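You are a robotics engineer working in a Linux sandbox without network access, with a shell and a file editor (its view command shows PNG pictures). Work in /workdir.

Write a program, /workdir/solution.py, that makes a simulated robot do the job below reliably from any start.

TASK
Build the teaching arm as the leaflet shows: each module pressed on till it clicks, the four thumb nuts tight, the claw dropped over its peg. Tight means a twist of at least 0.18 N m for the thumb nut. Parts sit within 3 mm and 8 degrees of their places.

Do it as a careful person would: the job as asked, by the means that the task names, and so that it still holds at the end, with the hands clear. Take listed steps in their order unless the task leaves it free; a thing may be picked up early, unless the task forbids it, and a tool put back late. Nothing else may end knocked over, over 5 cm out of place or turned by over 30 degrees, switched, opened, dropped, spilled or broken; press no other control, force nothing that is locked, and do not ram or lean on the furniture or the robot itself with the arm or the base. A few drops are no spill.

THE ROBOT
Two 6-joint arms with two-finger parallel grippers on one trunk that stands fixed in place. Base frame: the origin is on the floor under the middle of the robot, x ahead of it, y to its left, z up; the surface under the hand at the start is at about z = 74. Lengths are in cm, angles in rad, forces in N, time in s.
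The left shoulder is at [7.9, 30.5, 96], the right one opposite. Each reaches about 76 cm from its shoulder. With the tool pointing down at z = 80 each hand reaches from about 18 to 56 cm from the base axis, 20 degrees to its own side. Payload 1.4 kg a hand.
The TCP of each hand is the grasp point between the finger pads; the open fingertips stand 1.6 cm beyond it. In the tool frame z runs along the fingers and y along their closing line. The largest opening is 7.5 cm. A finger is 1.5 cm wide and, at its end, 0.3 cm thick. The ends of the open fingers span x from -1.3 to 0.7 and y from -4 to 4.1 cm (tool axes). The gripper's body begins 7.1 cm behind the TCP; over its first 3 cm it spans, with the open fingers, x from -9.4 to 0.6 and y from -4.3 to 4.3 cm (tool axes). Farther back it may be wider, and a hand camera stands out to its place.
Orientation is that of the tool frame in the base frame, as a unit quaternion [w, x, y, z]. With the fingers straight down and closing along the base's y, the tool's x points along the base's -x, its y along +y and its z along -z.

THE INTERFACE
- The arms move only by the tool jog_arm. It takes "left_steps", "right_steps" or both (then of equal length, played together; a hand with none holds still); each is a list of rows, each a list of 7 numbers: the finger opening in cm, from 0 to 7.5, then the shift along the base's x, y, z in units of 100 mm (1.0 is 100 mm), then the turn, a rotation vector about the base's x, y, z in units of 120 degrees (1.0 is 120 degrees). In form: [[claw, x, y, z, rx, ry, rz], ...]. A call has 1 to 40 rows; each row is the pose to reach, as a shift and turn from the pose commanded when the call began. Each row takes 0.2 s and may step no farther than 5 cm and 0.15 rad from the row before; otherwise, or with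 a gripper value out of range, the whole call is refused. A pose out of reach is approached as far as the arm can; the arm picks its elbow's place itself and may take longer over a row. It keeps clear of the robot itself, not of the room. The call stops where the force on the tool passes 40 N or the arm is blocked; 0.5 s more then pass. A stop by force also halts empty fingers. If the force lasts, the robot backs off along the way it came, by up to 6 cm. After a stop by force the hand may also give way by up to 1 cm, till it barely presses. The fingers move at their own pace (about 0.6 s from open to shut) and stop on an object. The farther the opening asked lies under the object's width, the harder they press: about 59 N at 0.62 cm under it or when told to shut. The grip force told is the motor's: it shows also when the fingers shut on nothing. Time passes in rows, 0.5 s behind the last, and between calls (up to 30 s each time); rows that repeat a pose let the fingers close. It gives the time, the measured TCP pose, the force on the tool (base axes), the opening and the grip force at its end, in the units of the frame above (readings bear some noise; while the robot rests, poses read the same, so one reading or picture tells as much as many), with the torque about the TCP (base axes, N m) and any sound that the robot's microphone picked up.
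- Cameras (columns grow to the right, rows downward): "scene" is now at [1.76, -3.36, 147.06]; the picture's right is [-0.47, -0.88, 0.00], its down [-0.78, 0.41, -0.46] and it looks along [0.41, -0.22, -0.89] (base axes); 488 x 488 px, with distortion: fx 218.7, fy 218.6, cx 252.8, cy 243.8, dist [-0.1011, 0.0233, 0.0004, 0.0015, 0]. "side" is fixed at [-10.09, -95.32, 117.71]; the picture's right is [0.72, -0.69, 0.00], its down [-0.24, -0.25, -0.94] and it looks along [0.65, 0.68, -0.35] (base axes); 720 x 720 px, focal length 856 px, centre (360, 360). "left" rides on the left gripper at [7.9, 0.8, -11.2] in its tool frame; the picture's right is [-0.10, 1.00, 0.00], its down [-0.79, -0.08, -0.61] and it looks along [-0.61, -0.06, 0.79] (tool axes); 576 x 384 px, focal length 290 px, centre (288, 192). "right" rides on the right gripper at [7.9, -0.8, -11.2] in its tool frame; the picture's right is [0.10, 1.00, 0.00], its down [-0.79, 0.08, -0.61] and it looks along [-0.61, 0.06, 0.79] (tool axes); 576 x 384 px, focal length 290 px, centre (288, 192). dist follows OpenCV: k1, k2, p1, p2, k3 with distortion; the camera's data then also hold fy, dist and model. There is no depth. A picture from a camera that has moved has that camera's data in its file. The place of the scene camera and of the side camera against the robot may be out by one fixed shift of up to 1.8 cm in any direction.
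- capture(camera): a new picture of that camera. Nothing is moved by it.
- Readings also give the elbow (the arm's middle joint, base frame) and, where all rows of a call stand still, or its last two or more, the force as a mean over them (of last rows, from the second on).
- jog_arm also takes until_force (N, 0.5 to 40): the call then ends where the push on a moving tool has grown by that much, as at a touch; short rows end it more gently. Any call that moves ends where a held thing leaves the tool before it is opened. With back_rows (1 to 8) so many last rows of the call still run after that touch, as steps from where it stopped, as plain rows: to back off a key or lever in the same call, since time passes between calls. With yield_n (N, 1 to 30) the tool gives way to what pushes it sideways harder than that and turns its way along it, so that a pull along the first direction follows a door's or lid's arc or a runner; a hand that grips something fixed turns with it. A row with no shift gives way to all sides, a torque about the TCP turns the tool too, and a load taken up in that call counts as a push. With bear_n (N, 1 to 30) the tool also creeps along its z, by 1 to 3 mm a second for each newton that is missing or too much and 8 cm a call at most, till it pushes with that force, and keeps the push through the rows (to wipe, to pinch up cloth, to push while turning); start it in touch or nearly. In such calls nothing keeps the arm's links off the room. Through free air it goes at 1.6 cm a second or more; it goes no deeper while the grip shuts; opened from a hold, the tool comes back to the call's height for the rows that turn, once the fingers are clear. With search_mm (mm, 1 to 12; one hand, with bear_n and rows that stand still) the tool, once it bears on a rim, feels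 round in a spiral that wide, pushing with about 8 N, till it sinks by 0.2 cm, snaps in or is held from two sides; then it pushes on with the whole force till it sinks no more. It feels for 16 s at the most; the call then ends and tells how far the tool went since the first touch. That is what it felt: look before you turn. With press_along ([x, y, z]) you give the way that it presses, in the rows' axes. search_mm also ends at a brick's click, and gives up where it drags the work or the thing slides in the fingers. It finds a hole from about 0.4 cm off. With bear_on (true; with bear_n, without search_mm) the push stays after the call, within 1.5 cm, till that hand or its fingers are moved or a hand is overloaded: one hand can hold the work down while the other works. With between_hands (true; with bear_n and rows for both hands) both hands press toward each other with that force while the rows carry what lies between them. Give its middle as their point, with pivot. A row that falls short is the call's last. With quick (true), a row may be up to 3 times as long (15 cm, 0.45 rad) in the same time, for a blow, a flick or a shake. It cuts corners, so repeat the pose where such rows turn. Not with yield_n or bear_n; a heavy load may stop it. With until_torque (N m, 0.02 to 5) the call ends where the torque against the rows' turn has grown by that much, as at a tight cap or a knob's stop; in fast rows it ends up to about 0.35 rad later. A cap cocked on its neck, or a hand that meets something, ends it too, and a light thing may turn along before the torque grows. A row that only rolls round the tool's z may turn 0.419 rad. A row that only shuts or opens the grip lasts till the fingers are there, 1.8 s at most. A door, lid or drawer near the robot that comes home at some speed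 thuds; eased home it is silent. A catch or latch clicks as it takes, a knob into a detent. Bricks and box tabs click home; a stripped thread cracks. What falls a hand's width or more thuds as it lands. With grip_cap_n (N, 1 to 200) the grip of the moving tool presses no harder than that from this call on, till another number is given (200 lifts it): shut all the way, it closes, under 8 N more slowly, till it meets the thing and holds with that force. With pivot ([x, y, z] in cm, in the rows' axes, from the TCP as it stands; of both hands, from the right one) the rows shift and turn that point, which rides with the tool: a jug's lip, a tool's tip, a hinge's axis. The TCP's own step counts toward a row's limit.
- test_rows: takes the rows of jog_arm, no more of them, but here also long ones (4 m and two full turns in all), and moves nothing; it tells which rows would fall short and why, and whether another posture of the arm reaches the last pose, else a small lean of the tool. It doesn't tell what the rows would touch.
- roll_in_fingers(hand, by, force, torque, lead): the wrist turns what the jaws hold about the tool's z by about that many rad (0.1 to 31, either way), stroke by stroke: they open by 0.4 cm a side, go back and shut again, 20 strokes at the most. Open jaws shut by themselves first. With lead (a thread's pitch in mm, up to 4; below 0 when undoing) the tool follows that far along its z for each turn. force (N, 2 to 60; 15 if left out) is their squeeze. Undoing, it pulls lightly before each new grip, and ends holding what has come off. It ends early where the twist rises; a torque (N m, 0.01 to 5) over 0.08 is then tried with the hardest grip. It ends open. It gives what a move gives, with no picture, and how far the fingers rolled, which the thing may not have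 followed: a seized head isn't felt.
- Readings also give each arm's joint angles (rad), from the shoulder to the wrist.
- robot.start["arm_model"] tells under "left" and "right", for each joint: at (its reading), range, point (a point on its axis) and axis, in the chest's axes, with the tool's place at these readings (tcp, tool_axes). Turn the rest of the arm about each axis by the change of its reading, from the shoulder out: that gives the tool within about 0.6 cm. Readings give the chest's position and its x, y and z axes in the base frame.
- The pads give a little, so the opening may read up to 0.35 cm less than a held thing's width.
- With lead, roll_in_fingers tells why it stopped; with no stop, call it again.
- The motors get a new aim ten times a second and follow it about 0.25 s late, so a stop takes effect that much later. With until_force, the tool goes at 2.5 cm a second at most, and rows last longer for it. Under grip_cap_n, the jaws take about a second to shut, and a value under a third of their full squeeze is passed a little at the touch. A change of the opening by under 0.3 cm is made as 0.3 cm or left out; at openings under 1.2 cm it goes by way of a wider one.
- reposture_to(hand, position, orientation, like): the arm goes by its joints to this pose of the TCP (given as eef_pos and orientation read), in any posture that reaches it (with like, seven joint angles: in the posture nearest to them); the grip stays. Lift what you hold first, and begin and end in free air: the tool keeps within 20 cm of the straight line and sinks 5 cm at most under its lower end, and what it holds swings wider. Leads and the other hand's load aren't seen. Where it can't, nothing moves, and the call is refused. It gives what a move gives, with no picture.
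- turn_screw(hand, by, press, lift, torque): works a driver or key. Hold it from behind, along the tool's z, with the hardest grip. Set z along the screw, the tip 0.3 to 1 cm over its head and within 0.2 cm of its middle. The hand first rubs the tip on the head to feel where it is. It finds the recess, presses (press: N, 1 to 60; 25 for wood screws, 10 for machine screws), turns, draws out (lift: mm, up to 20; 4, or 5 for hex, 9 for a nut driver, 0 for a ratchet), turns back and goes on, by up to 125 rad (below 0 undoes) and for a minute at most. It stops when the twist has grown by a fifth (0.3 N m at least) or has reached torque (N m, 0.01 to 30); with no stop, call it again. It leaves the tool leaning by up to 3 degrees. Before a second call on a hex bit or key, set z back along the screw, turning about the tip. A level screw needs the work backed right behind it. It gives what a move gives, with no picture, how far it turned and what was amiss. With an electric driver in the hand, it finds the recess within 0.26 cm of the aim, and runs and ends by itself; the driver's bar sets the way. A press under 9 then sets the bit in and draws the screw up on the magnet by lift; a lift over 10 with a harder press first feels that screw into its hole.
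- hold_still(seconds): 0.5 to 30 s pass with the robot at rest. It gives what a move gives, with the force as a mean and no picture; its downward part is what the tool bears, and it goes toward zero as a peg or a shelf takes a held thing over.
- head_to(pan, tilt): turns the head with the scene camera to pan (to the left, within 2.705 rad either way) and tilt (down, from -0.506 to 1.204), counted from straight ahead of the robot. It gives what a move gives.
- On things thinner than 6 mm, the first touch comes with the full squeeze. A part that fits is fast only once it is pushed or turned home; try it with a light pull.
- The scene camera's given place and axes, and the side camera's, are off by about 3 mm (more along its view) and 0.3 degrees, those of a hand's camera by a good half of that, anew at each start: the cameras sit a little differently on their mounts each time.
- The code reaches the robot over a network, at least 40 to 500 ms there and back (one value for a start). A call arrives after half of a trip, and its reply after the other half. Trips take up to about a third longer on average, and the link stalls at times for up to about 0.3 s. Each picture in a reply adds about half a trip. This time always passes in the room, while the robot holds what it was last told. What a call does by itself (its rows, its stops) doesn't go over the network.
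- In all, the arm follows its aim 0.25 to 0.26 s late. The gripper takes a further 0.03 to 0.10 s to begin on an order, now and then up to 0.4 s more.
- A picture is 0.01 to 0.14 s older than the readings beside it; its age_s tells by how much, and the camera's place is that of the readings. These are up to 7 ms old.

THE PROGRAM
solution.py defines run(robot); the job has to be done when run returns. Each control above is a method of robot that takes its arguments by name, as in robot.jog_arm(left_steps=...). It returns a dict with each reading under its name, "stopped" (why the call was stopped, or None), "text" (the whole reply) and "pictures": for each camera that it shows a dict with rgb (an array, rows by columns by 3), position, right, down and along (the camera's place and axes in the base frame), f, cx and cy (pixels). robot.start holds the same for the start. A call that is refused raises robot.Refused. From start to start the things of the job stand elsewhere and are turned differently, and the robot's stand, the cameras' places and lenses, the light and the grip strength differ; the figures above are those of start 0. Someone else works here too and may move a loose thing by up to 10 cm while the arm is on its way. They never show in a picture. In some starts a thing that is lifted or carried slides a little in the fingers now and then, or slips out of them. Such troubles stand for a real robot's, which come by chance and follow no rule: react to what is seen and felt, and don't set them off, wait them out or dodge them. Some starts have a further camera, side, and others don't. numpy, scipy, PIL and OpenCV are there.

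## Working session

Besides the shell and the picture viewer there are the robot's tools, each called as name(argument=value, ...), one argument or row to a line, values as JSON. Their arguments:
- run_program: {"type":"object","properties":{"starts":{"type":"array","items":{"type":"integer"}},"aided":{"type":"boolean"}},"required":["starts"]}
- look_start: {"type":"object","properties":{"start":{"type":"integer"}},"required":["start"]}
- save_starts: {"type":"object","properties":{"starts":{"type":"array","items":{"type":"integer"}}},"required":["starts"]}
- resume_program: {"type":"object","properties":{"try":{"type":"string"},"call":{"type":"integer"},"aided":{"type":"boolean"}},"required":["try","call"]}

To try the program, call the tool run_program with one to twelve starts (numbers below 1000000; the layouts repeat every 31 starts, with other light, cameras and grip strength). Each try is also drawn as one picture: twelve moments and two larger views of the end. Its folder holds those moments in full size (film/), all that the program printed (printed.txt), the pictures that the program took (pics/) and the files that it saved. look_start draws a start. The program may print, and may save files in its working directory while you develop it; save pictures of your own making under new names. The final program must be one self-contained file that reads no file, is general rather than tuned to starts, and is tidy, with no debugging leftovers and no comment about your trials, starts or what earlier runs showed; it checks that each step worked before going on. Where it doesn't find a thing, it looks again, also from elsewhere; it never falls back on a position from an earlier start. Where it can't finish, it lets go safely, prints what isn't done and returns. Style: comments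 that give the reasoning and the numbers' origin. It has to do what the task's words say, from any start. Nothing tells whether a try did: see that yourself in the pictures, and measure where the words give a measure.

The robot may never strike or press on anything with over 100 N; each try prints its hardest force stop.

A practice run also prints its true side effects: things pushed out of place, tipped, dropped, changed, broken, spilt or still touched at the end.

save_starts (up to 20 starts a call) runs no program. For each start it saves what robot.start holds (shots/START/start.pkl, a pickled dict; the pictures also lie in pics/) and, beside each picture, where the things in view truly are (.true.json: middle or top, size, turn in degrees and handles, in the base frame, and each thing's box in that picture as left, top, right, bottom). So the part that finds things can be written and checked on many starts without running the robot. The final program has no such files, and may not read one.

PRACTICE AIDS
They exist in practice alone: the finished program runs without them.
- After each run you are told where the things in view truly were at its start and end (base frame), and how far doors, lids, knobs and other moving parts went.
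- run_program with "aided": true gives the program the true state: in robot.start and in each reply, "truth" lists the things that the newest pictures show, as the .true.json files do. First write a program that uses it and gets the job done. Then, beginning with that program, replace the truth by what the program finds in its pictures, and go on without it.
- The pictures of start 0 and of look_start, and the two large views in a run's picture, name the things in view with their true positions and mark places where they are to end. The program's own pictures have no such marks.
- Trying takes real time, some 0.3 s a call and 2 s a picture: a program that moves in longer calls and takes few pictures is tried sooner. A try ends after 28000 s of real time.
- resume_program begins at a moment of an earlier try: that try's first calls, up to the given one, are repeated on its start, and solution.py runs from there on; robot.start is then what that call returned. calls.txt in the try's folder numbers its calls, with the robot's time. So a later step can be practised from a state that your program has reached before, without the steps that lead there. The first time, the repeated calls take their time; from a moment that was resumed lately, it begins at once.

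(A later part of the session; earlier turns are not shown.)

View /workdir/v/a.png

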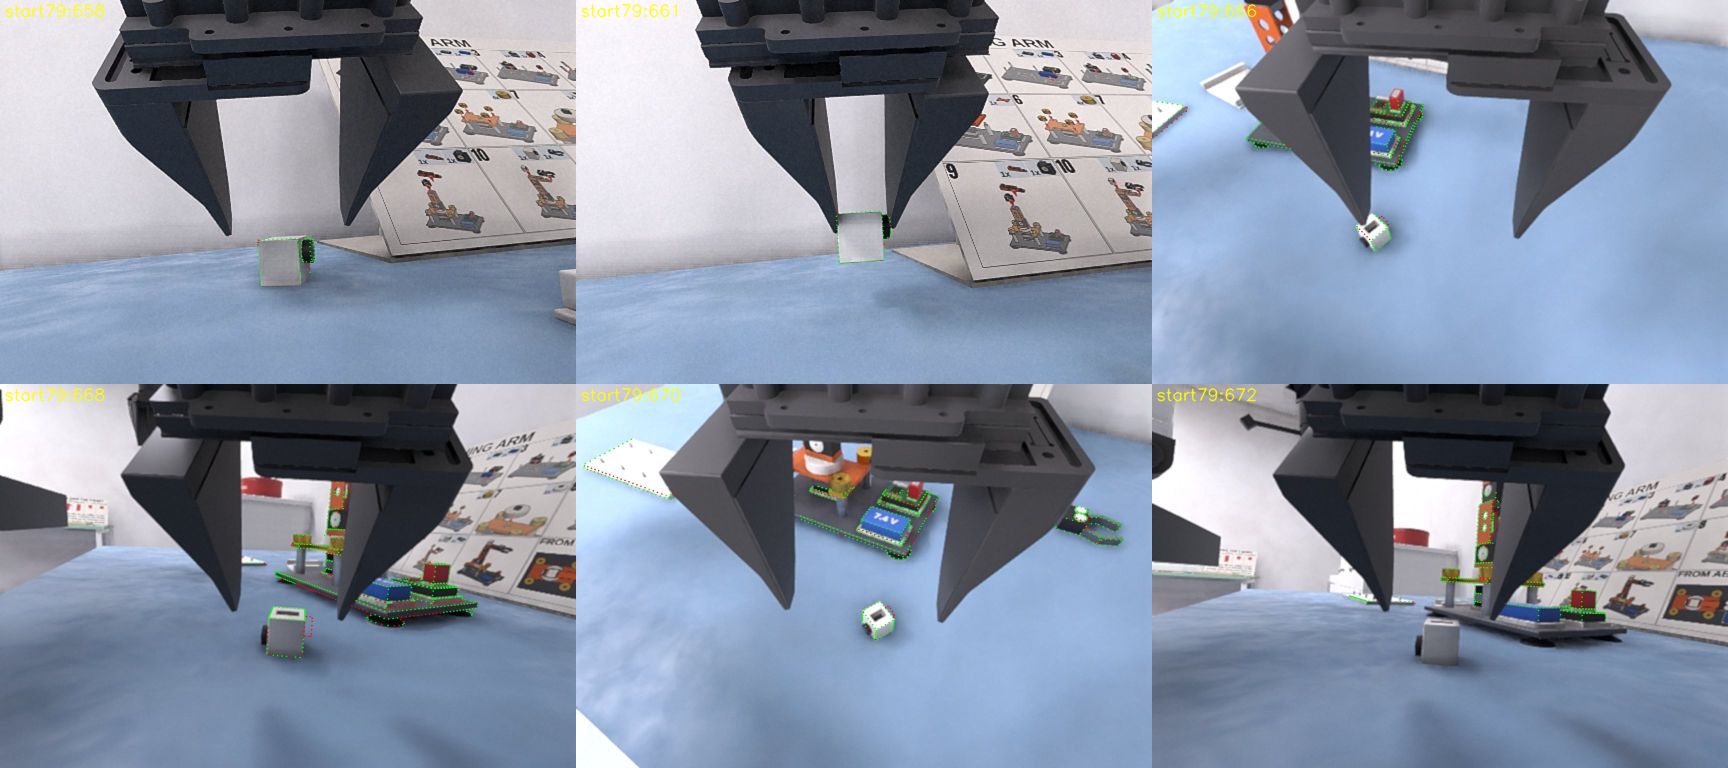

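```bash
cd /workdir; cat src/b_shapes.py src/c_vision.py
```

```text
# ---------------------------------------------------------------- the kit's shapes
# Sizes are in cm, measured in hand-camera pictures of the kit. Each shape has its origin in the
# middle of its underside (under its socket, if it has one) and its x along the base's when fitted.

BASE_TOP, TRAY_TOP, STAND_TOP = 1.385, .8, 1.4
STUDS = [(x, y) for y in (3.6, -3.6) for x in (-8.7, .3)]       # those far from the robot first
LEAFLET_SLOPE = 1.08


def seat_wall(x, y, length, width):
    """The low white wall around a module's seat on the base."""
    thick, z = .29, (BASE_TOP, 1.87)
    return ([box(WHITE, span(x, length), span(y + s * (width - thick) / 2, thick), z) for s in SIDES]
            + [box(WHITE, span(x + s * (length - thick) / 2, thick), span(y, width), z) for s in SIDES])


def claw_link(side, start, end):
    dx, dy = np.subtract(end, start)
    x, y = np.add(start, end) / 2
    return box(GREY, span(x, np.hypot(dx, dy)), span(side * y, .59), (.02, 1.13),
               side * np.arctan2(dy, dx))


SHAPES = {kind: Shape(solids) for kind, solids in {
    'base': [box(SLATE, 21.76, 13., (.77, BASE_TOP)),
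             *[rod(STEEL, .56, x, y, (BASE_TOP, 5.6)) for x, y in STUDS],
             *[rod(ALU, .56, x, y, (5.6, 6.38)) for x, y in STUDS],
             *seat_wall(-4.21, 0, 4.65, 2.67), *seat_wall(6.79, -3.79, 6.29, 3.69),
             *seat_wall(6.79, 3.02, 6.27, 4.67),
             *[rod(BLACK, 3.17, a * 9.48, b * 5.08, (0, .15)) for a in SIDES for b in SIDES]],
    'battery': [box(BLUE, 5.52, 2.93, (0, 1.78))],
    'board': [box(BLACK, 5.48, 3.91, (0, 1.35)), box(GREEN, 5.28, 3.7, (1.35, 1.44)),
              box(WHITE, span(1.39, 1.38), 2.37, (1.44, 1.71)),
              box(GOLD, span(1.39, .43), 1.55, (1.71, 2.34)),
              box(BLACK, span(-1.28, 1.36), span(-.08, 1.36), (1.44, 1.56)),
              box(WHITE, span(-1.31, 2.2), span(1.4, .59), (1.44, 1.62))],
    'radio': [box(RED, 1.35, 2.34, (0, 1.93)), box(ALU, .83, 1.66, (1.93, 1.97))],
    'servo': [box(BLACK, 3.92, 1.93, (0, 1.11)), box(STEEL, 3.92, 1.93, (1.11, 2.29)),
              box(BLACK, 3.92, 1.93, (2.29, 3.5)), rod(WHITE, 1.48, 0, 0, (3.5, 4.42)),
              box(GOLD, .97, .55, (4.42, 5.22))],
    'spacer': [rod(MIRROR, 1.39, 0, 0, (0, 3.77)), rod(BLACK, .63, 0, 0, (-.01, 3.78))],
    'nut': [rod(GOLD, 2.58, 0, 0, (0, 1.235)), rod(ANY, .6, 0, 0, (-.01, 1.245))],
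    'deck': [box(ORANGE, 11.08, 5.2, (0, .54)),
             *[box(ORANGE, span(s * 4.5, 2.18), 9.37, (0, .54)) for s in SIDES],
             *[rod(ANY, .68, a * 4.5, b * 3.6, (.53, .55)) for a in SIDES for b in SIDES],
             rod(ANY, 1.59, 0, 0, (.53, .55))],
    'disc': [rod(WHITE, 5.18, 0, 0, (0, 1.27)), box(GREY, 1.34, .79, (1.27, 2.16))],
    'shoulder': [box(ORANGE, 4.2, 2.4, (0, .79)), box(BLACK, 4.15, 2.34, (.79, 3.35)),
                 box(GREY, 1.36, .83, (3.35, 4.24)), rod(WHITE, 2.01, 0, (-1.4, 1.4), 2.08)],
    'upper': [*[box(ORANGE, 2.96, span(s * 1.33, .3), (0, 5.75)) for s in SIDES],
              box(SLATE, 2.74, 2.36, (0, 1.35)), box(GREY, 2.74, 2.36, (4.98, 5.75)),
              box(GREY, 1.34, .84, (5.75, 6.63)),
              *[rod(ANY, 1.05, 0, span(s * 1.33, .32), z) for s in SIDES for z in (2.28, 3.99)]],
    'elbow': [box(BLACK, 3.15, 1.94, (0, 2.66)), box(GREY, 1.36, .83, (2.66, 3.54)),
              rod(WHITE, 1.5, 0, (-1.19, 1.19), 1.68)],
    'forearm': [box(ORANGE, 2.76, 2.38, (0, 1.74)), box(ORANGE, (1.38, 8.94), 1.93, (0, .45)),
                *[box(ORANGE, (1.38, 5.77), span(s * 1.05, .28), (0, 1.74)) for s in SIDES],
                box(GREY, 1.32, .81, (1.74, 2.63)), box(GREY, span(7.49, 1.36), .81, (.45, 1.34))],
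    'head': [box(WHITE, 2.18, 2.57, (0, 2.35)), rod(BLACK, 1.25, (1.09, 1.57), 0, 1.57)],
    'claw': [box(BLACK, 2.95, 3.31, (0, 1.97)),
             *[rod(WHITE, 1.39, .49, s * .8, (1.97, 2.19)) for s in SIDES],
             *[claw_link(s, (1.39, 1.31), (3.65, 2.28)) for s in SIDES],
             *[claw_link(s, (3.65, 2.28), (6., 1.41)) for s in SIDES]],
    'tray': [box(WHITE, 19.98, 9.95, (0, .7))],
    'stand': [box(WHITE, 10.35, 7.89, (0, .34)),
              *[box(WHITE, span(s * 4.5, .8), 7.89, (0, STAND_TOP - .05)) for s in SIDES]],
    'leaflet': [box(WHITE, (.5, 16.), 42., (0, .2)),
                *Shape([box(WHITE, (0, 30.), 41.5, (-.4, 0)), box(ANY, (.8, 29.2), 39.9, (0, .02))])
                .placed(pose((0, 0, .3), about(1, -LEAFLET_SLOPE)))],
}.items()}
# The middle of the disc's top, which is all that tells how it is turned.
DISC_TOP = Shape([box(GREY, 1.34, .79, (1.27, 2.16)), box(WHITE, 2.4, 2.4, (1.2, 1.27))])


# ---------------------------------------------------------------- pictures

def colour_features(rgb):
    """Log red/green, log blue/green and log brightness: light and colour cast only shift them."""
    log = np.log(np.asarray(rgb, 'f4') + 10)
    return np.stack([log[..., 0] - log[..., 1], log[..., 2] - log[..., 1], log.mean(-1)], -1)


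# Each colour's features less the table's, as they spread in hand pictures of the kit:
# three means, three standard deviations and the correlations 0-1, 0-2 and 1-2.
COLOURS = np.array([
    (0, 0, 0, .5, .5, .8, 0, 0, 0),                                 # anything
    (-.003, .003, -.061, .026, .025, .182, -.05, .09, -.11),        # table
    (.121, -.064, -1.161, .054, .055, .268, -.62, .40, -.44),       # black
    (.153, -.089, -.493, .026, .027, .167, -.08, -.03, .01),        # slate
    (.141, -.080, -.562, .033, .034, .281, -.36, .24, -.33),        # grey
    (.186, -.175, .240, .028, .026, .197, -.12, -.09, -.06),        # white
    (.755, -.656, -.277, .141, .160, .288, -.53, -.32, .17),        # orange
    (.350, -.898, -.329, .087, .120, .289, -.12, -.12, .15),        # gold
    (-.357, -.561, -.570, .283, .104, .253, -.23, .43, -.16),       # green
    (1.174, -.023, -.882, .137, .089, .277, -.01, -.09, -.04),      # red
    (-.249, .392, -.504, .139, .110, .345, -.51, .41, -.35),        # blue
    (.167, -.139, .048, .036, .041, .195, -.59, .14, -.21),         # aluminium
    (.065, -.021, -.505, .067, .054, .232, -.80, -.24, .21),        # steel
    (.110, -.080, -.250, .060, .060, .330, -.80, .20, -.20),        # what mirrors its surroundings
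    (.164, -.119, -.783, .031, .033, .215, -.30, .24, -.26),        # finger
])
TINT = COLOURS[:, :3].astype('f4')
WHITEN = np.array([np.linalg.cholesky(np.linalg.inv(
    np.outer(row[:3], row[:3]) * [[1, row[3], row[4]], [row[3], 1, row[5]], [row[4], row[5], 1]]))
    for row in COLOURS[:, 3:]], 'f4')


def misfit(features, colour):
    z = np.einsum('...i,...ij->...j', features - TINT[colour], WHITEN[colour])
    return (z * z).sum(-1)


def likeness(features, colour):
    """Log likelihood of a colour: zero at four standard deviations, long-tailed for shadows."""
    z = (features - TINT[colour]) @ WHITEN[colour]
    return (6 - 5 * np.log1p((z * z).sum(-1) / 7)).astype('f4')


class View:
    """One hand-camera picture, its colours taken relative to the blue of the table."""

    def __init__(self, picture, table_tint):
        self.rgb = picture['rgb'].astype('f4')
        self.size = np.array(self.rgb.shape[1::-1])
        self.focal = picture['f']
        self.centre = np.array([picture['cx'], picture['cy']]) - .5
        axes = np.array([picture['right'], picture['down'], picture['along']]).T
        self.reported = pose(picture['position'], nearest_rotation(axes))
        self.features = colour_features(cv2.GaussianBlur(self.rgb, (0, 0), .6)) - table_tint

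    def project(self, points):
        return points[..., :2] / np.maximum(points[..., 2:], .5) * self.focal + self.centre

    def rays(self, pixels):
        flat = (pixels.reshape(-1, 2) - self.centre) / self.focal
        return np.c_[flat, np.ones(len(flat))]

    def inside(self, pixels, margin=0):
        return ((pixels >= margin) & (pixels < self.size - 1 - margin)).all(-1)


def sample(image, pixels):
    return cv2.remap(image, pixels.astype('f4'), None, cv2.INTER_LINEAR,
                     borderMode=cv2.BORDER_REPLICATE)


class Edges:
    """The visible edge points of one shape, each with up to three steps in the picture near it."""

    def __init__(self, view, items, k, table, reach):
        self.view, self.count = view, 0
        shape, T = items[k]
        eye = -T[:3, 3] @ T[:3, :3]
        spacing = 4 * max(np.linalg.norm(eye - shape.middle), 8) / view.focal
        points, directions = shape.outline(eye, spacing)
        seen = move(T, points)
        pixels = view.project(seen)
        tangent = view.project(move(T, points + .02 * directions)) - pixels
        keep = (seen[:, 2] > 3) & view.inside(pixels, 4)
        keep &= np.linalg.norm(tangent, axis=1) * seen[:, 2] > .005 * view.focal
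        if keep.sum() < 6:
            return
        points, z, pixels, tangent = points[keep], seen[keep, 2:], pixels[keep], unit(tangent[keep])
        normal = tangent[:, ::-1] * [1, -1]

        # Rays to both sides of each point tell whether it shows, and between which colours.
        beside = pixels[:, None] + np.array([[-2.2], [-.4], [.4], [2.2]]) * normal[:, None]
        depth, colour, facing, item = (a.reshape(len(z), 4, *a.shape[1:])
                                       for a in cast(items, view.rays(beside), table))
        left, right = colour[:, 1], colour[:, 2]
        keep = (depth[:, 1:3] > z - .25).all(1)
        keep &= ((item[:, 1:3] == k) & (depth[:, 1:3] < z + .35)).any(1)
        keep &= ~((item != k) & (depth < z - .3)).any(1)
        keep &= (left != right) | ((facing[:, 1] * facing[:, 2]).sum(1) < .8)
        if keep.sum() < 6:
            return
        self.points, self.pixels, self.normal = points[keep], pixels[keep], normal[keep]
        self.count = len(self.points)
        left, right, colour = left[keep], right[keep], colour[keep]
        vague = np.isin([left, right], (ANY, STEEL, MIRROR)).any(0)
        narrow = (colour[:, 0] != left) | (colour[:, 3] != right)
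        self.trust = (np.where(left == right, .25, 1) * np.where(narrow, .4, 1)
                      * np.where(vague, .5, 1))
        self._match(tangent[keep], left, right, vague, reach)

    def _match(self, tangent, left, right, vague, reach):
        """Scores every step along each normal by its strength and the colours to its sides."""
        offsets = np.arange(-reach - 2, reach + 2.1, .5)
        line = self.pixels[:, None] + offsets[:, None] * self.normal[:, None]
        profile = sum(sample(self.view.rgb, line + s * tangent[:, None]) for s in (-1.2, 0, 1.2))
        rise = (profile[:, 5:-3] - profile[:, 3:-5]) / 3
        strength = np.sqrt(rise.mean(-1) ** 2 + .5 * rise.var(-1))
        features = sample(self.view.features, line)
        fit = 1 / (1 + (misfit(features[:, :-8], left[:, None]) / 45) ** 2)
        fit /= 1 + (misfit(features[:, 8:], right[:, None]) / 45) ** 2
        weight = np.array([2, 2, 1.])
        wanted = (TINT[right] - TINT[left]) * weight
        got = (features[:, 7:-1] - features[:, 1:-7]) * weight
        agreement = np.clip(.2 + 1.3 * (unit(got) * unit(wanted)[:, None]).sum(-1), 0, 1)
        distinct = ~vague & (np.linalg.norm(wanted, axis=1) > .3)
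        score = fit * np.where(distinct[:, None], agreement, .6) / (1 + (8 / (strength + .1)) ** 2)
        before, at, after = strength[:, :-2], strength[:, 1:-1], strength[:, 2:]
        score = score[:, 1:-1] * ((at >= before) & (at > after))
        vertex = np.clip(.5 * (before - after) / np.minimum(before - 2 * at + after, -1e-6), -1, 1)
        best = np.argsort(-score, 1)[:, :3]
        self.weights = np.take_along_axis(score, best, 1)
        self.offsets = np.take_along_axis(offsets[5:-5] + .5 * vertex, best, 1)

    def system(self, T, blur):
        """Residuals, weights and slopes for a step of the shape, given as T in camera axes."""
        seen = move(T, self.points)
        shift = ((self.view.project(seen) - self.pixels) * self.normal).sum(1)
        residuals = self.offsets - shift[:, None]
        weights = self.weights * np.exp(-.5 * (residuals / blur) ** 2)
        total = weights.sum(1)
        self.hit = total / (total + .15)
        lateral = self.normal * self.view.focal / seen[:, 2:]
        slope = np.c_[lateral, -(lateral * seen[:, :2]).sum(1) / seen[:, 2]]
        return ((weights * residuals).sum(1) / (total + 1e-12), self.hit * self.trust,
                np.c_[slope, np.cross(seen - T[:3, 3], slope)])

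    def support(self):
        """The share of the expected edges that the picture bears out."""
        return self.hit @ self.trust / self.trust.sum()


class Evidence:
    """How much better each colour explains each pixel than what is known to be there."""

    CELL = 2

    def __init__(self, view, camera, items):
        self.view, self.camera, self.to_camera = view, camera, inv(camera)
        width, height = view.size
        self.pixels = np.stack(np.meshgrid(np.arange(0, width, self.CELL),
                                           np.arange(0, height, self.CELL)), -1)
        features = view.features[::self.CELL, ::self.CELL]
        self.like = np.stack([likeness(features, c) for c in range(len(TINT))])
        self.like[ANY] = 0
        # Beyond the table's rim anything may show, so nothing counts there.
        blue = cv2.morphologyEx((self.like[TABLE] > 2).astype('u1'), cv2.MORPH_OPEN,
                                np.ones((5, 5)))
        self.on_table = np.zeros_like(blue)
        if blue.any():
            cv2.fillConvexPoly(self.on_table, cv2.convexHull(cv2.findNonZero(blue)), 1)
        self.back = np.maximum(self.like[TABLE], 0)
        self.depth = np.full(self.back.shape, np.inf)
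        self.explain(items)

    def explain(self, items):
        """Takes known things (shape, pose in the base frame) out of the running."""
        depth, colour, _, item = (a.reshape(self.back.shape + a.shape[1:]) for a in cast(
            [(s, self.to_camera @ T) for s, T in items], self.view.rays(self.pixels),
            self.to_camera @ pose(UP * TABLE_Z)))
        for c in np.unique(colour[item >= 0]):
            covered = (colour == c) & (item >= 0)
            grown = cv2.dilate(covered.astype('u1'), np.ones((3, 3))) > 0
            self.back[grown] = np.maximum(self.back, self.like[WHITE if c == ANY else c])[grown]
        self.depth = np.minimum(self.depth, np.where(item >= 0, depth, np.inf))

    def score(self, shape, poses, thinning=1):
        """Per pose: the gain summed over the surface (cm2), the area that shows, that in all."""
        places, normals, colours, areas = (a[::thinning] for a in shape.skin())
        seen = (self.to_camera @ poses).astype('f4')
        eyes = -(seen[:, None, :3, 3] @ seen[:, :3, :3])[:, 0]
        facing = thinning * areas * np.maximum(unit(eyes - shape.middle) @ normals.T, 0)
        x, y, z = np.moveaxis(seen[:, :3, :3] @ places.T.astype('f4') + seen[:, :3, 3:], 1, 0)
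        scale = self.view.focal / self.CELL / np.maximum(z, 1)
        u = (x * scale + (self.view.centre[0] / self.CELL + .5)).astype(int)
        v = (y * scale + (self.view.centre[1] / self.CELL + .5)).astype(int)
        rows, columns = self.back.shape
        inside = (u > 0) & (u < columns) & (v > 0) & (v < rows) & (z > 3)
        cell = (v * columns + u) * inside
        weight = facing * (inside & (self.depth.take(cell) > z - .5) & (colours != ANY))
        gain = self.like.take(cell + colours * self.back.size) - self.back.take(cell)
        return (np.clip(gain, -3, 3) * weight).sum(1), weight.sum(1), facing.sum(1)

    def spots(self, shape, height):
        """Places at this height where some colour of the shape lies unexplained."""
        _, _, colours, areas = shape.skin()
        main = [c for c in set(colours) - {ANY} if areas[colours == c].sum() > .12 * areas.sum()]
        free = (self.like[main].max(0) - self.back > 1.5) & (self.on_table > 0)
        free = cv2.morphologyEx(free.astype('u1'), cv2.MORPH_OPEN, np.ones((2, 2))) > 0
        rays = self.view.rays(self.pixels[free]) @ self.camera[:3, :3].T
        rays = rays[rays[:, 2] < -.2]
        return self.camera[:3, 3] + rays * (height - self.camera[2, 3]) / rays[:, 2:]
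```

```bash
cd /workdir; cat src/a_geometry.py src/d_belief.py
```

```text
import collections
import functools
import itertools

import cv2
import numpy as np
from scipy.spatial import ConvexHull

DEG = np.pi / 180
UP = np.array([0., 0., 1.])
TABLE_Z = 74.0


# ---------------------------------------------------------------- geometry

def unit(v):
    return v / (np.linalg.norm(v, axis=-1, keepdims=True) + 1e-12)


def cross_matrix(v):
    return np.array([[0, -v[2], v[1]], [v[2], 0, -v[0]], [-v[1], v[0], 0]])


def turn(vector):
    return cv2.Rodrigues(np.array(vector, float))[0]


def turn_of(rotation):
    return cv2.Rodrigues(np.ascontiguousarray(rotation, float))[0].ravel()


def about(axis, angle):
    """Rotations about one coordinate axis, for an angle or an array of them."""
    i, j = (axis + 1) % 3, (axis + 2) % 3
    R = np.zeros(np.shape(angle) + (3, 3))
    R[..., axis, axis] = 1
    R[..., i, i] = R[..., j, j] = np.cos(angle)
    R[..., j, i] = np.sin(angle)
    R[..., i, j] = -np.sin(angle)
    return R


def pose(place=(0, 0, 0), R=None, yaw=0.):
    """A 4 x 4 pose; places and rotations may be stacked."""
    R = about(2, yaw) if R is None else R
    T = np.zeros(np.broadcast_shapes(np.shape(place)[:-1], R.shape[:-2]) + (4, 4))
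    T[..., :3, :3], T[..., :3, 3], T[..., 3, 3] = R, place, 1
    return T


def inv(T):
    return np.linalg.inv(T)


def move(T, points):
    return np.asarray(points, float) @ T[:3, :3].T + T[:3, 3]


def move_each(poses, points):
    return points @ poses[:, :3, :3].transpose(0, 2, 1) + poses[:, None, :3, 3]


def nudged(T, step):
    """T shifted by step[:3] and turned about its own origin by step[3:] (outer axes)."""
    return pose(T[:3, 3] + step[:3], turn(step[3:]) @ T[:3, :3])


def step_between(A, B):
    return np.r_[B[:3, 3] - A[:3, 3], turn_of(B[:3, :3] @ A[:3, :3].T)]


def raised(T, height):
    return pose(UP * height) @ T


def yaw_of(T):
    return np.arctan2(T[1, 0], T[0, 0])


def lean_of(T):
    return np.arccos(np.clip(T[2, 2], -1, 1))


# The six ways to lie on a table: upright, on one of four sides, upside down.
RESTS = np.array([about(axis, angle * DEG) for axis, angle in
                  ((0, 0), (0, 90), (0, -90), (1, 90), (1, -90), (0, 180))]).round()


def rest_of(T):
    """The number of the way to lie that a pose is nearest to."""
    return int((RESTS[:, 2] @ T[2, :3]).argmax())


def nearest_rotation(M):
    U, _, V = np.linalg.svd(M)
    return U @ V


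# ---------------------------------------------------------------- solids

(ANY, TABLE, BLACK, SLATE, GREY, WHITE, ORANGE, GOLD, GREEN, RED, BLUE, ALU, STEEL,
 MIRROR, FINGER) = range(15)
CUBE = np.array(list(itertools.product((-1., 1.), repeat=3)))
SIDES = (-1, 1)


def span(middle, length):
    return middle - length / 2, middle + length / 2


def box(colour, x, y, z, yaw=0.):
    """Each extent is a (from, to) pair, or a length that is centred on the origin."""
    ends = np.array([span(0, e) if np.isscalar(e) else e for e in (x, y, z)], float)
    return ends.mean(1), (ends[:, 1] - ends[:, 0]) / 2, about(2, yaw), False, colour


def rod(colour, diameter, x, y, z):
    """A cylinder along the axis whose extent is a (from, to) pair."""
    axis = [np.isscalar(e) for e in (x, y, z)].index(False)
    start, end = (x, y, z)[axis]
    half = np.array([diameter, diameter, abs(end - start)]) / 2
    middle = np.array([np.mean(e) for e in (x, y, z)])
    return middle, half, np.roll(np.eye(3), axis + 1, 0), True, colour


class Shape:
    """A union of coloured boxes and cylinders."""

    def __init__(self, solids):
        self.solids = solids
        self.centre, self.half, self.axes, self.round, self.colour = map(np.array, zip(*solids))
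        corners = CUBE * self.half[:, None] @ self.axes.transpose(0, 2, 1) + self.centre[:, None]
        self.low, self.high = corners.min((0, 1)), corners.max((0, 1))
        self.middle = (self.low + self.high) / 2
        self.radius = np.linalg.norm(self.high - self.low) / 2
        self._skin = None

    def placed(self, T):
        return [(move(T, c), h, T[:3, :3] @ R, *rest) for c, h, R, *rest in self.solids]

    def extent(self, direction):
        """How far the shape's box reaches back and forth along a direction."""
        reach = (self.middle + CUBE * (self.high - self.low) / 2) @ direction
        return reach.min(), reach.max()

    def on_table(self, T):
        """The pose under T in which the shape lies flat on the table."""
        rest = RESTS[rest_of(T)]
        return pose((*T[:2, 3], TABLE_Z - self.extent(rest[2])[0]),
                    about(2, yaw_of(T[:3, :3] @ rest.T)) @ rest)

    def distance(self, points):
        """Signed distance of the points from the surface."""
        local = (points - self.centre[:, None]) @ self.axes
        radial = np.linalg.norm(local[self.round, :, :2], axis=2)
        local[self.round, :, 0] = radial
        local[self.round, :, 1] = 0
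        beyond = np.abs(local) - self.half[:, None]
        return (np.linalg.norm(np.maximum(beyond, 0), axis=2) + np.minimum(beyond.max(2), 0)).min(0)

    def cast(self, eye, rays):
        """Ray parameter, colour and normal at the first hit of each ray."""
        o = np.einsum('mji,mj->mi', self.axes, eye - self.centre)[:, :, None].astype('f4')
        d = (self.axes.transpose(0, 2, 1) @ rays.T).astype('f4') + 1e-9
        half = self.half[:, :, None].astype('f4')
        middle, width = -o / d, np.abs(half / d)
        near, far = middle - width, middle + width
        r = self.round
        if r.any():
            a = d[r, 0] ** 2 + d[r, 1] ** 2
            b = -(o[r, 0] * d[r, 0] + o[r, 1] * d[r, 1]) / a
            c = (half[r, 0] ** 2 - (o[r, 0] + b * d[r, 0]) ** 2 - (o[r, 1] + b * d[r, 1]) ** 2) / a
            root = np.sign(c) * np.sqrt(np.abs(c))
            near[r, 0] = near[r, 1] = b - root
            far[r, 0] = far[r, 1] = b + root
        t = near.max(1)
        t[(t > far.min(1)) | (t < 0)] = np.inf
        solid, ray = t.argmin(0), np.arange(len(rays))
        t, face = t[solid, ray], near[solid, :, ray].argmax(1)
        normal = np.zeros((len(rays), 3))
        normal[ray, face] = -np.sign(d[solid, face, ray])
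        wall = r[solid] & (face < 2) & np.isfinite(t)
        s = solid[wall]
        normal[wall, :2] = unit(o[s, :2, 0] + t[wall, None] * d[s, :2, ray[wall]])
        return t, self.colour[solid], np.einsum('nij,nj->ni', self.axes[solid], normal)

    def outline(self, eye, spacing):
        """Points and directions along the edges and rims that face the eye."""
        points, directions = [], []
        for centre, half, axes, is_round, _ in self.solids:
            e = axes.T @ (eye - centre)
            found, lines = [], []
            if is_round:
                count = max(8, int(2 * np.pi * half[0] / spacing))
                ring = about(2, np.arange(count) * 2 * np.pi / count)
                for end in SIDES:
                    seen = (end * e[2] > half[2]) | (ring[:, :, 0] @ e > half[0])
                    if half[2] > .03 or end * e[2] > 0:
                        found.append((ring[seen, :, 0] + end * UP, ring[seen, :, 1]))
                off_axis = np.hypot(e[0], e[1])
                if off_axis > 1.05 * half[0]:
                    for side in SIDES:
                        angle = np.arctan2(e[1], e[0]) + side * np.arccos(half[0] / off_axis)
                        lines.append((2, about(2, angle)[:, 0]))
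            else:
                for axis, a, b in itertools.product(range(3), SIDES, SIDES):
                    i, j = (axis + 1) % 3, (axis + 2) % 3
                    doubled = (half[i] < .03 and a * e[i] < 0) or (half[j] < .03 and b * e[j] < 0)
                    if (a * e[i] > half[i] or b * e[j] > half[j]) and not doubled:
                        lines.append((axis, np.roll([0., a, b], axis)))
            for axis, through in lines:
                count = int(2 * half[axis] / spacing + .5)
                along = np.tile(np.eye(3)[axis], (count, 1))
                found.append((through + along * (2 * np.arange(count)[:, None] + 1 - count)
                              / max(count, 1), along))
            for spots, along in found:
                points.append(centre + spots * half @ axes.T)
                directions.append(along @ axes.T)
        return np.vstack(points), np.vstack(directions)

    def skin(self):
        """Points on the outer surface: places, normals, colours and the area of each."""
        if self._skin is None:
            spacing = .16 * self.radius ** .85
            patches = []
            for centre, half, axes, is_round, colour in self.solids:
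                ticks = [np.linspace(-1, 1, n) * (h - .08) if n > 1 else np.zeros(1)
                         for h, n in zip(half, (2 * half / spacing + 1).astype(int))]
                faces = []
                for axis, side in itertools.product([2] if is_round else range(3), SIDES):
                    grid = [[side * half[i]] if i == axis else ticks[i] for i in range(3)]
                    spots = np.array(list(itertools.product(*grid)))
                    area = 4 * half.prod() / half[axis] / len(spots)
                    if is_round:
                        spots = spots[np.hypot(spots[:, 0], spots[:, 1]) < half[0]]
                    faces.append((spots, side * np.eye(3)[axis], area))
                count = max(6, 3 * len(ticks[0])) if is_round else 0
                for out in about(2, np.arange(count) * 2 * np.pi / max(count, 1))[:, :, 0]:
                    faces.append((out * half[0] + np.outer(ticks[2], UP), out,
                                  4 * np.pi * half[0] * half[2] / count / len(ticks[2])))
                for spots, normal, area in faces:
                    patches += [(centre + axes @ s, axes @ normal, colour, area) for s in spots]
            places, normals, colours, areas = map(np.array, zip(*patches))
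            outer = self.distance(places + .05 * normals) > .03
            self._skin = places[outer], normals[outer], colours[outer], areas[outer]
        return self._skin


class Wedge:
    """A stretch of a finger: the convex hull of two rectangular sections."""

    def __init__(self, first, second):
        self.ends = np.array([first, second], float)
        corners = self.ends.reshape(-1, 3)
        self.planes = np.unique(ConvexHull(corners).equations.round(6), axis=0)
        self.middle = corners.mean(0)
        self.radius = np.linalg.norm(corners - self.middle, axis=1).max()

    def cast(self, eye, rays):
        slope = rays @ self.planes[:, :3].T + 1e-12
        t = -(self.planes[:, :3] @ eye + self.planes[:, 3]) / slope
        near = np.where(slope < 0, t, -np.inf)
        face, far = near.argmax(1), np.where(slope > 0, t, np.inf).min(1)
        t = near.max(1)
        t[(t > far) | (t < 0)] = np.inf
        return t, np.full(len(rays), FINGER), self.planes[face, :3]


def cast(items, rays, table):
    """Depth, colour, normal and item index that each ray meets (all in camera axes)."""
    depth = (table[:3, 2] @ table[:3, 3]) / (rays @ table[:3, 2] + 1e-12)
    depth[depth < 0] = np.inf
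    colour = np.where(depth < 200, TABLE, ANY)
    normal = np.tile(table[:3, 2], (len(rays), 1))
    item = np.full(len(rays), -1)
    heading = unit(rays)
    for k, (shape, T) in enumerate(items):
        middle = move(T, shape.middle)
        along = heading @ middle
        near = (middle @ middle - along ** 2 < shape.radius ** 2) & (along > -shape.radius)
        if near.any():
            i = np.flatnonzero(near)
            t, c, n = shape.cast(-T[:3, 3] @ T[:3, :3], rays[i] @ T[:3, :3])
            hit = np.isfinite(t) & (t < depth[i] + 1e-3)
            i = i[hit]
            depth[i], colour[i], normal[i], item[i] = t[hit], c[hit], n[hit] @ T[:3, :3].T, k
    return depth, colour, normal, item


# ---------------------------------------------------------------- what is where

class Filter:
    """One Kalman filter over both arms' reading errors and the poses of all things."""

    def __init__(self):
        self.cov = np.zeros((0, 0))
        self.members = []

    def enrol(self, member, spread):
        old = len(self.cov)
        self.cov = np.pad(self.cov, (0, len(spread)))
        member.index = np.arange(old, len(self.cov))
        self.members.append(member)
        self.loosen(member, spread)

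    def loosen(self, member, spread, axes=None):
        """Adds uncertainty, along the member's own axes if these are given."""
        noise = np.diag(np.square(spread))
        if axes is not None:
            both = np.kron(np.eye(2), axes)
            noise = both @ noise @ both.T
        self.cov[np.ix_(member.index, member.index)] += noise

    def fade(self, member, keep, spread):
        """Keeps this share of what was known about the member; the rest becomes fresh doubt."""
        self.cov[member.index] *= keep
        self.cov[:, member.index] *= keep
        self.loosen(member, np.sqrt(1 - keep ** 2) * np.asarray(spread))

    def shift(self, step):
        for member in self.members:
            member.shift(step[member.index])

    def observe(self, slopes, residual, spread):
        innovation = slopes @ self.cov @ slopes.T + np.diag(np.square(spread))
        gain = np.linalg.solve(innovation, slopes @ self.cov).T
        self.shift(gain @ residual)
        self.settle(gain @ slopes @ self.cov)

    def settle(self, drop):
        self.cov -= drop
        self.cov = (self.cov + self.cov.T) / 2

    def spread(self, slopes):                                                     #DEV
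        return np.sqrt(np.maximum(((slopes @ self.cov) * slopes).sum(1), 0))      #DEV
                                                                                  #DEV
    def save(self):
        return self.cov.copy(), [dict(vars(member)) for member in self.members]

    def restore(self, saved):
        """Takes back a guess that the picture did not bear out."""
        self.cov = saved[0].copy()
        for member, state in zip(self.members, saved[1]):
            vars(member).update(state)


class Frame:
    """An uncertain pose within a parent frame (None: the robot's base frame)."""

    def __init__(self, kalman, parent, local, spread):
        self.kalman, self.parent, self.local = kalman, parent, local
        kalman.enrol(self, spread)

    def shift(self, step):
        self.local = nudged(self.local, step)

    @property
    def pose(self):
        return self.parent.pose @ self.local if self.parent else self.local

    def locate(self):
        """The pose in the base frame and its slopes with respect to the filter's state."""
        T, slopes = (self.parent.locate() if self.parent
                     else (np.eye(4), np.zeros((6, len(self.kalman.cov)))))
        R = T[:3, :3]
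        slopes[:3] -= cross_matrix(R @ self.local[:3, 3]) @ slopes[3:]
        slopes[:3, self.index[:3]] += R
        slopes[3:, self.index[3:]] += R
        return T @ self.local, slopes

    def within(self, other):
        """As locate, but in the axes of another frame."""
        return relative(other.locate(), self.locate()) if other else self.locate()

    def attach(self, parent):
        """Rides with a new parent from now on, without moving."""
        self.local, slopes = self.within(parent)
        self.parent = parent
        cov = self.kalman.cov
        cov[self.index] = slopes @ cov
        cov[:, self.index] = cov @ slopes.T

    def insist(self, other, wanted, spread):
        """Feeds in that the pose within the other frame is the wanted one."""
        T, slopes = self.within(other)
        self.kalman.observe(slopes, step_between(T, wanted), spread)


def relative(outer, inner):
    (A, slopes_a), (B, slopes_b) = outer, inner
    slopes = slopes_b - slopes_a
    slopes[:3] += cross_matrix(B[:3, 3] - A[:3, 3]) @ slopes_a[3:]
    R = A[:3, :3].T
    return inv(A) @ B, np.vstack([R @ slopes[:3], R @ slopes[3:]])


def spread6(across, up, lean, yaw):
    return np.array([across, across, up, lean * DEG, lean * DEG, yaw * DEG])


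class Thing(Frame):
    def __init__(self, kalman, name):
        super().__init__(kalman, None, np.eye(4), np.zeros(6))
        self.name, self.kind = name, name.rstrip(' 1234')
        self.shape = SHAPES[self.kind]
        self.found = False
        self.support = 0.

    def chain(self):
        """This thing, the one that it stands on, and so on down."""
        return [self] + (self.parent.chain() if isinstance(self.parent, Thing) else [])

    @property
    def known(self):
        return all(thing.found for thing in self.chain())

    def rest_on(self, parent, local, spread):
        self.parent, self.local, self.found = parent, local, True
        self.kalman.fade(self, 0, spread)


def fit_edges(kalman, view, camera, things, others, ceiling=14.):
    """Pulls the filter's state until the edges of the things lie on those in the picture.

    Returns the step made, the fall in covariance that goes with it, and each thing's edges.
    others() gives what else may hide them, as (shape, pose in the base frame).
    """
    total, drop = np.zeros(len(kalman.cov)), np.zeros_like(kalman.cov)
    edges = {}
    while True:
        eye = camera.locate()
        to_camera = inv(eye[0])
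        placed = [relative(eye, thing.locate()) for thing in things]
        items = [(thing.shape, T) for thing, (T, _) in zip(things, placed)]
        items += [(shape, to_camera @ T) for shape, T in others()]
        table = to_camera @ pose(UP * TABLE_Z)
        edges, slopes, reaches = {}, [], []
        for k, (thing, (T, slope)) in enumerate(zip(things, placed)):
            doubt = np.sqrt(np.maximum(((slope @ (kalman.cov - drop)) * slope).sum(1), 0))
            play = doubt[:3].max() + .5 * thing.shape.radius * doubt[3:].max()
            distance = max(np.linalg.norm(move(T, thing.shape.middle)), 8)
            reach = np.ceil(np.clip(2.5 + 2.5 * play * view.focal / distance, 3, ceiling))
            found = Edges(view, items, k, table, reach)
            if found.count:
                edges[thing] = found
                slopes.append(slope)
                reaches.append(reach)
        if not edges:
            return total, drop, edges
        slopes = np.vstack(slopes)
        spread = kalman.cov @ slopes.T
        prior = slopes @ spread
        for share in np.geomspace(.6, .25, 5):
            to_camera = inv(camera.pose)
            info, pull = np.zeros_like(prior), np.zeros(len(prior))
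            for k, ((thing, found), reach) in enumerate(zip(edges.items(), reaches)):
                T = to_camera @ thing.pose
                blur = share * reach
                residual, weight, slope = found.system(T, blur)
                weighted = slope.T * weight / (1.3 * blur) ** 2
                # Blur and bevels bias all edges of a thing alike, which caps what they can tell.
                distance = np.linalg.norm(T[:3, 3])
                ray = T[:3, 3] / distance
                floor = np.diag([(.25 * distance / view.focal) ** 2] * 3
                                + [(distance / view.focal * .3 / thing.shape.radius) ** 2] * 3)
                floor[:3, :3] += np.outer(ray, ray) * (
                    .2 * distance ** 2 / view.focal / thing.shape.radius) ** 2
                damping = np.linalg.inv(np.eye(6) + weighted @ slope @ floor)
                rows = slice(6 * k, 6 * k + 6)
                info[rows, rows] = damping @ weighted @ slope
                pull[rows] = damping @ weighted @ residual
            gain = spread @ np.linalg.inv(np.eye(len(prior)) + info @ prior)
            step = gain @ (pull + info @ (slopes @ total))
            kalman.shift(step - total)
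            total = step
        drop = gain @ info @ spread.T
        if max(reaches) <= 4:
            break
        ceiling = max(4., np.ceil(max(reaches) / 2))
    to_camera = inv(camera.pose)
    for thing, found in edges.items():
        found.system(to_camera @ thing.pose, 1.)
    return total, drop, edges
```

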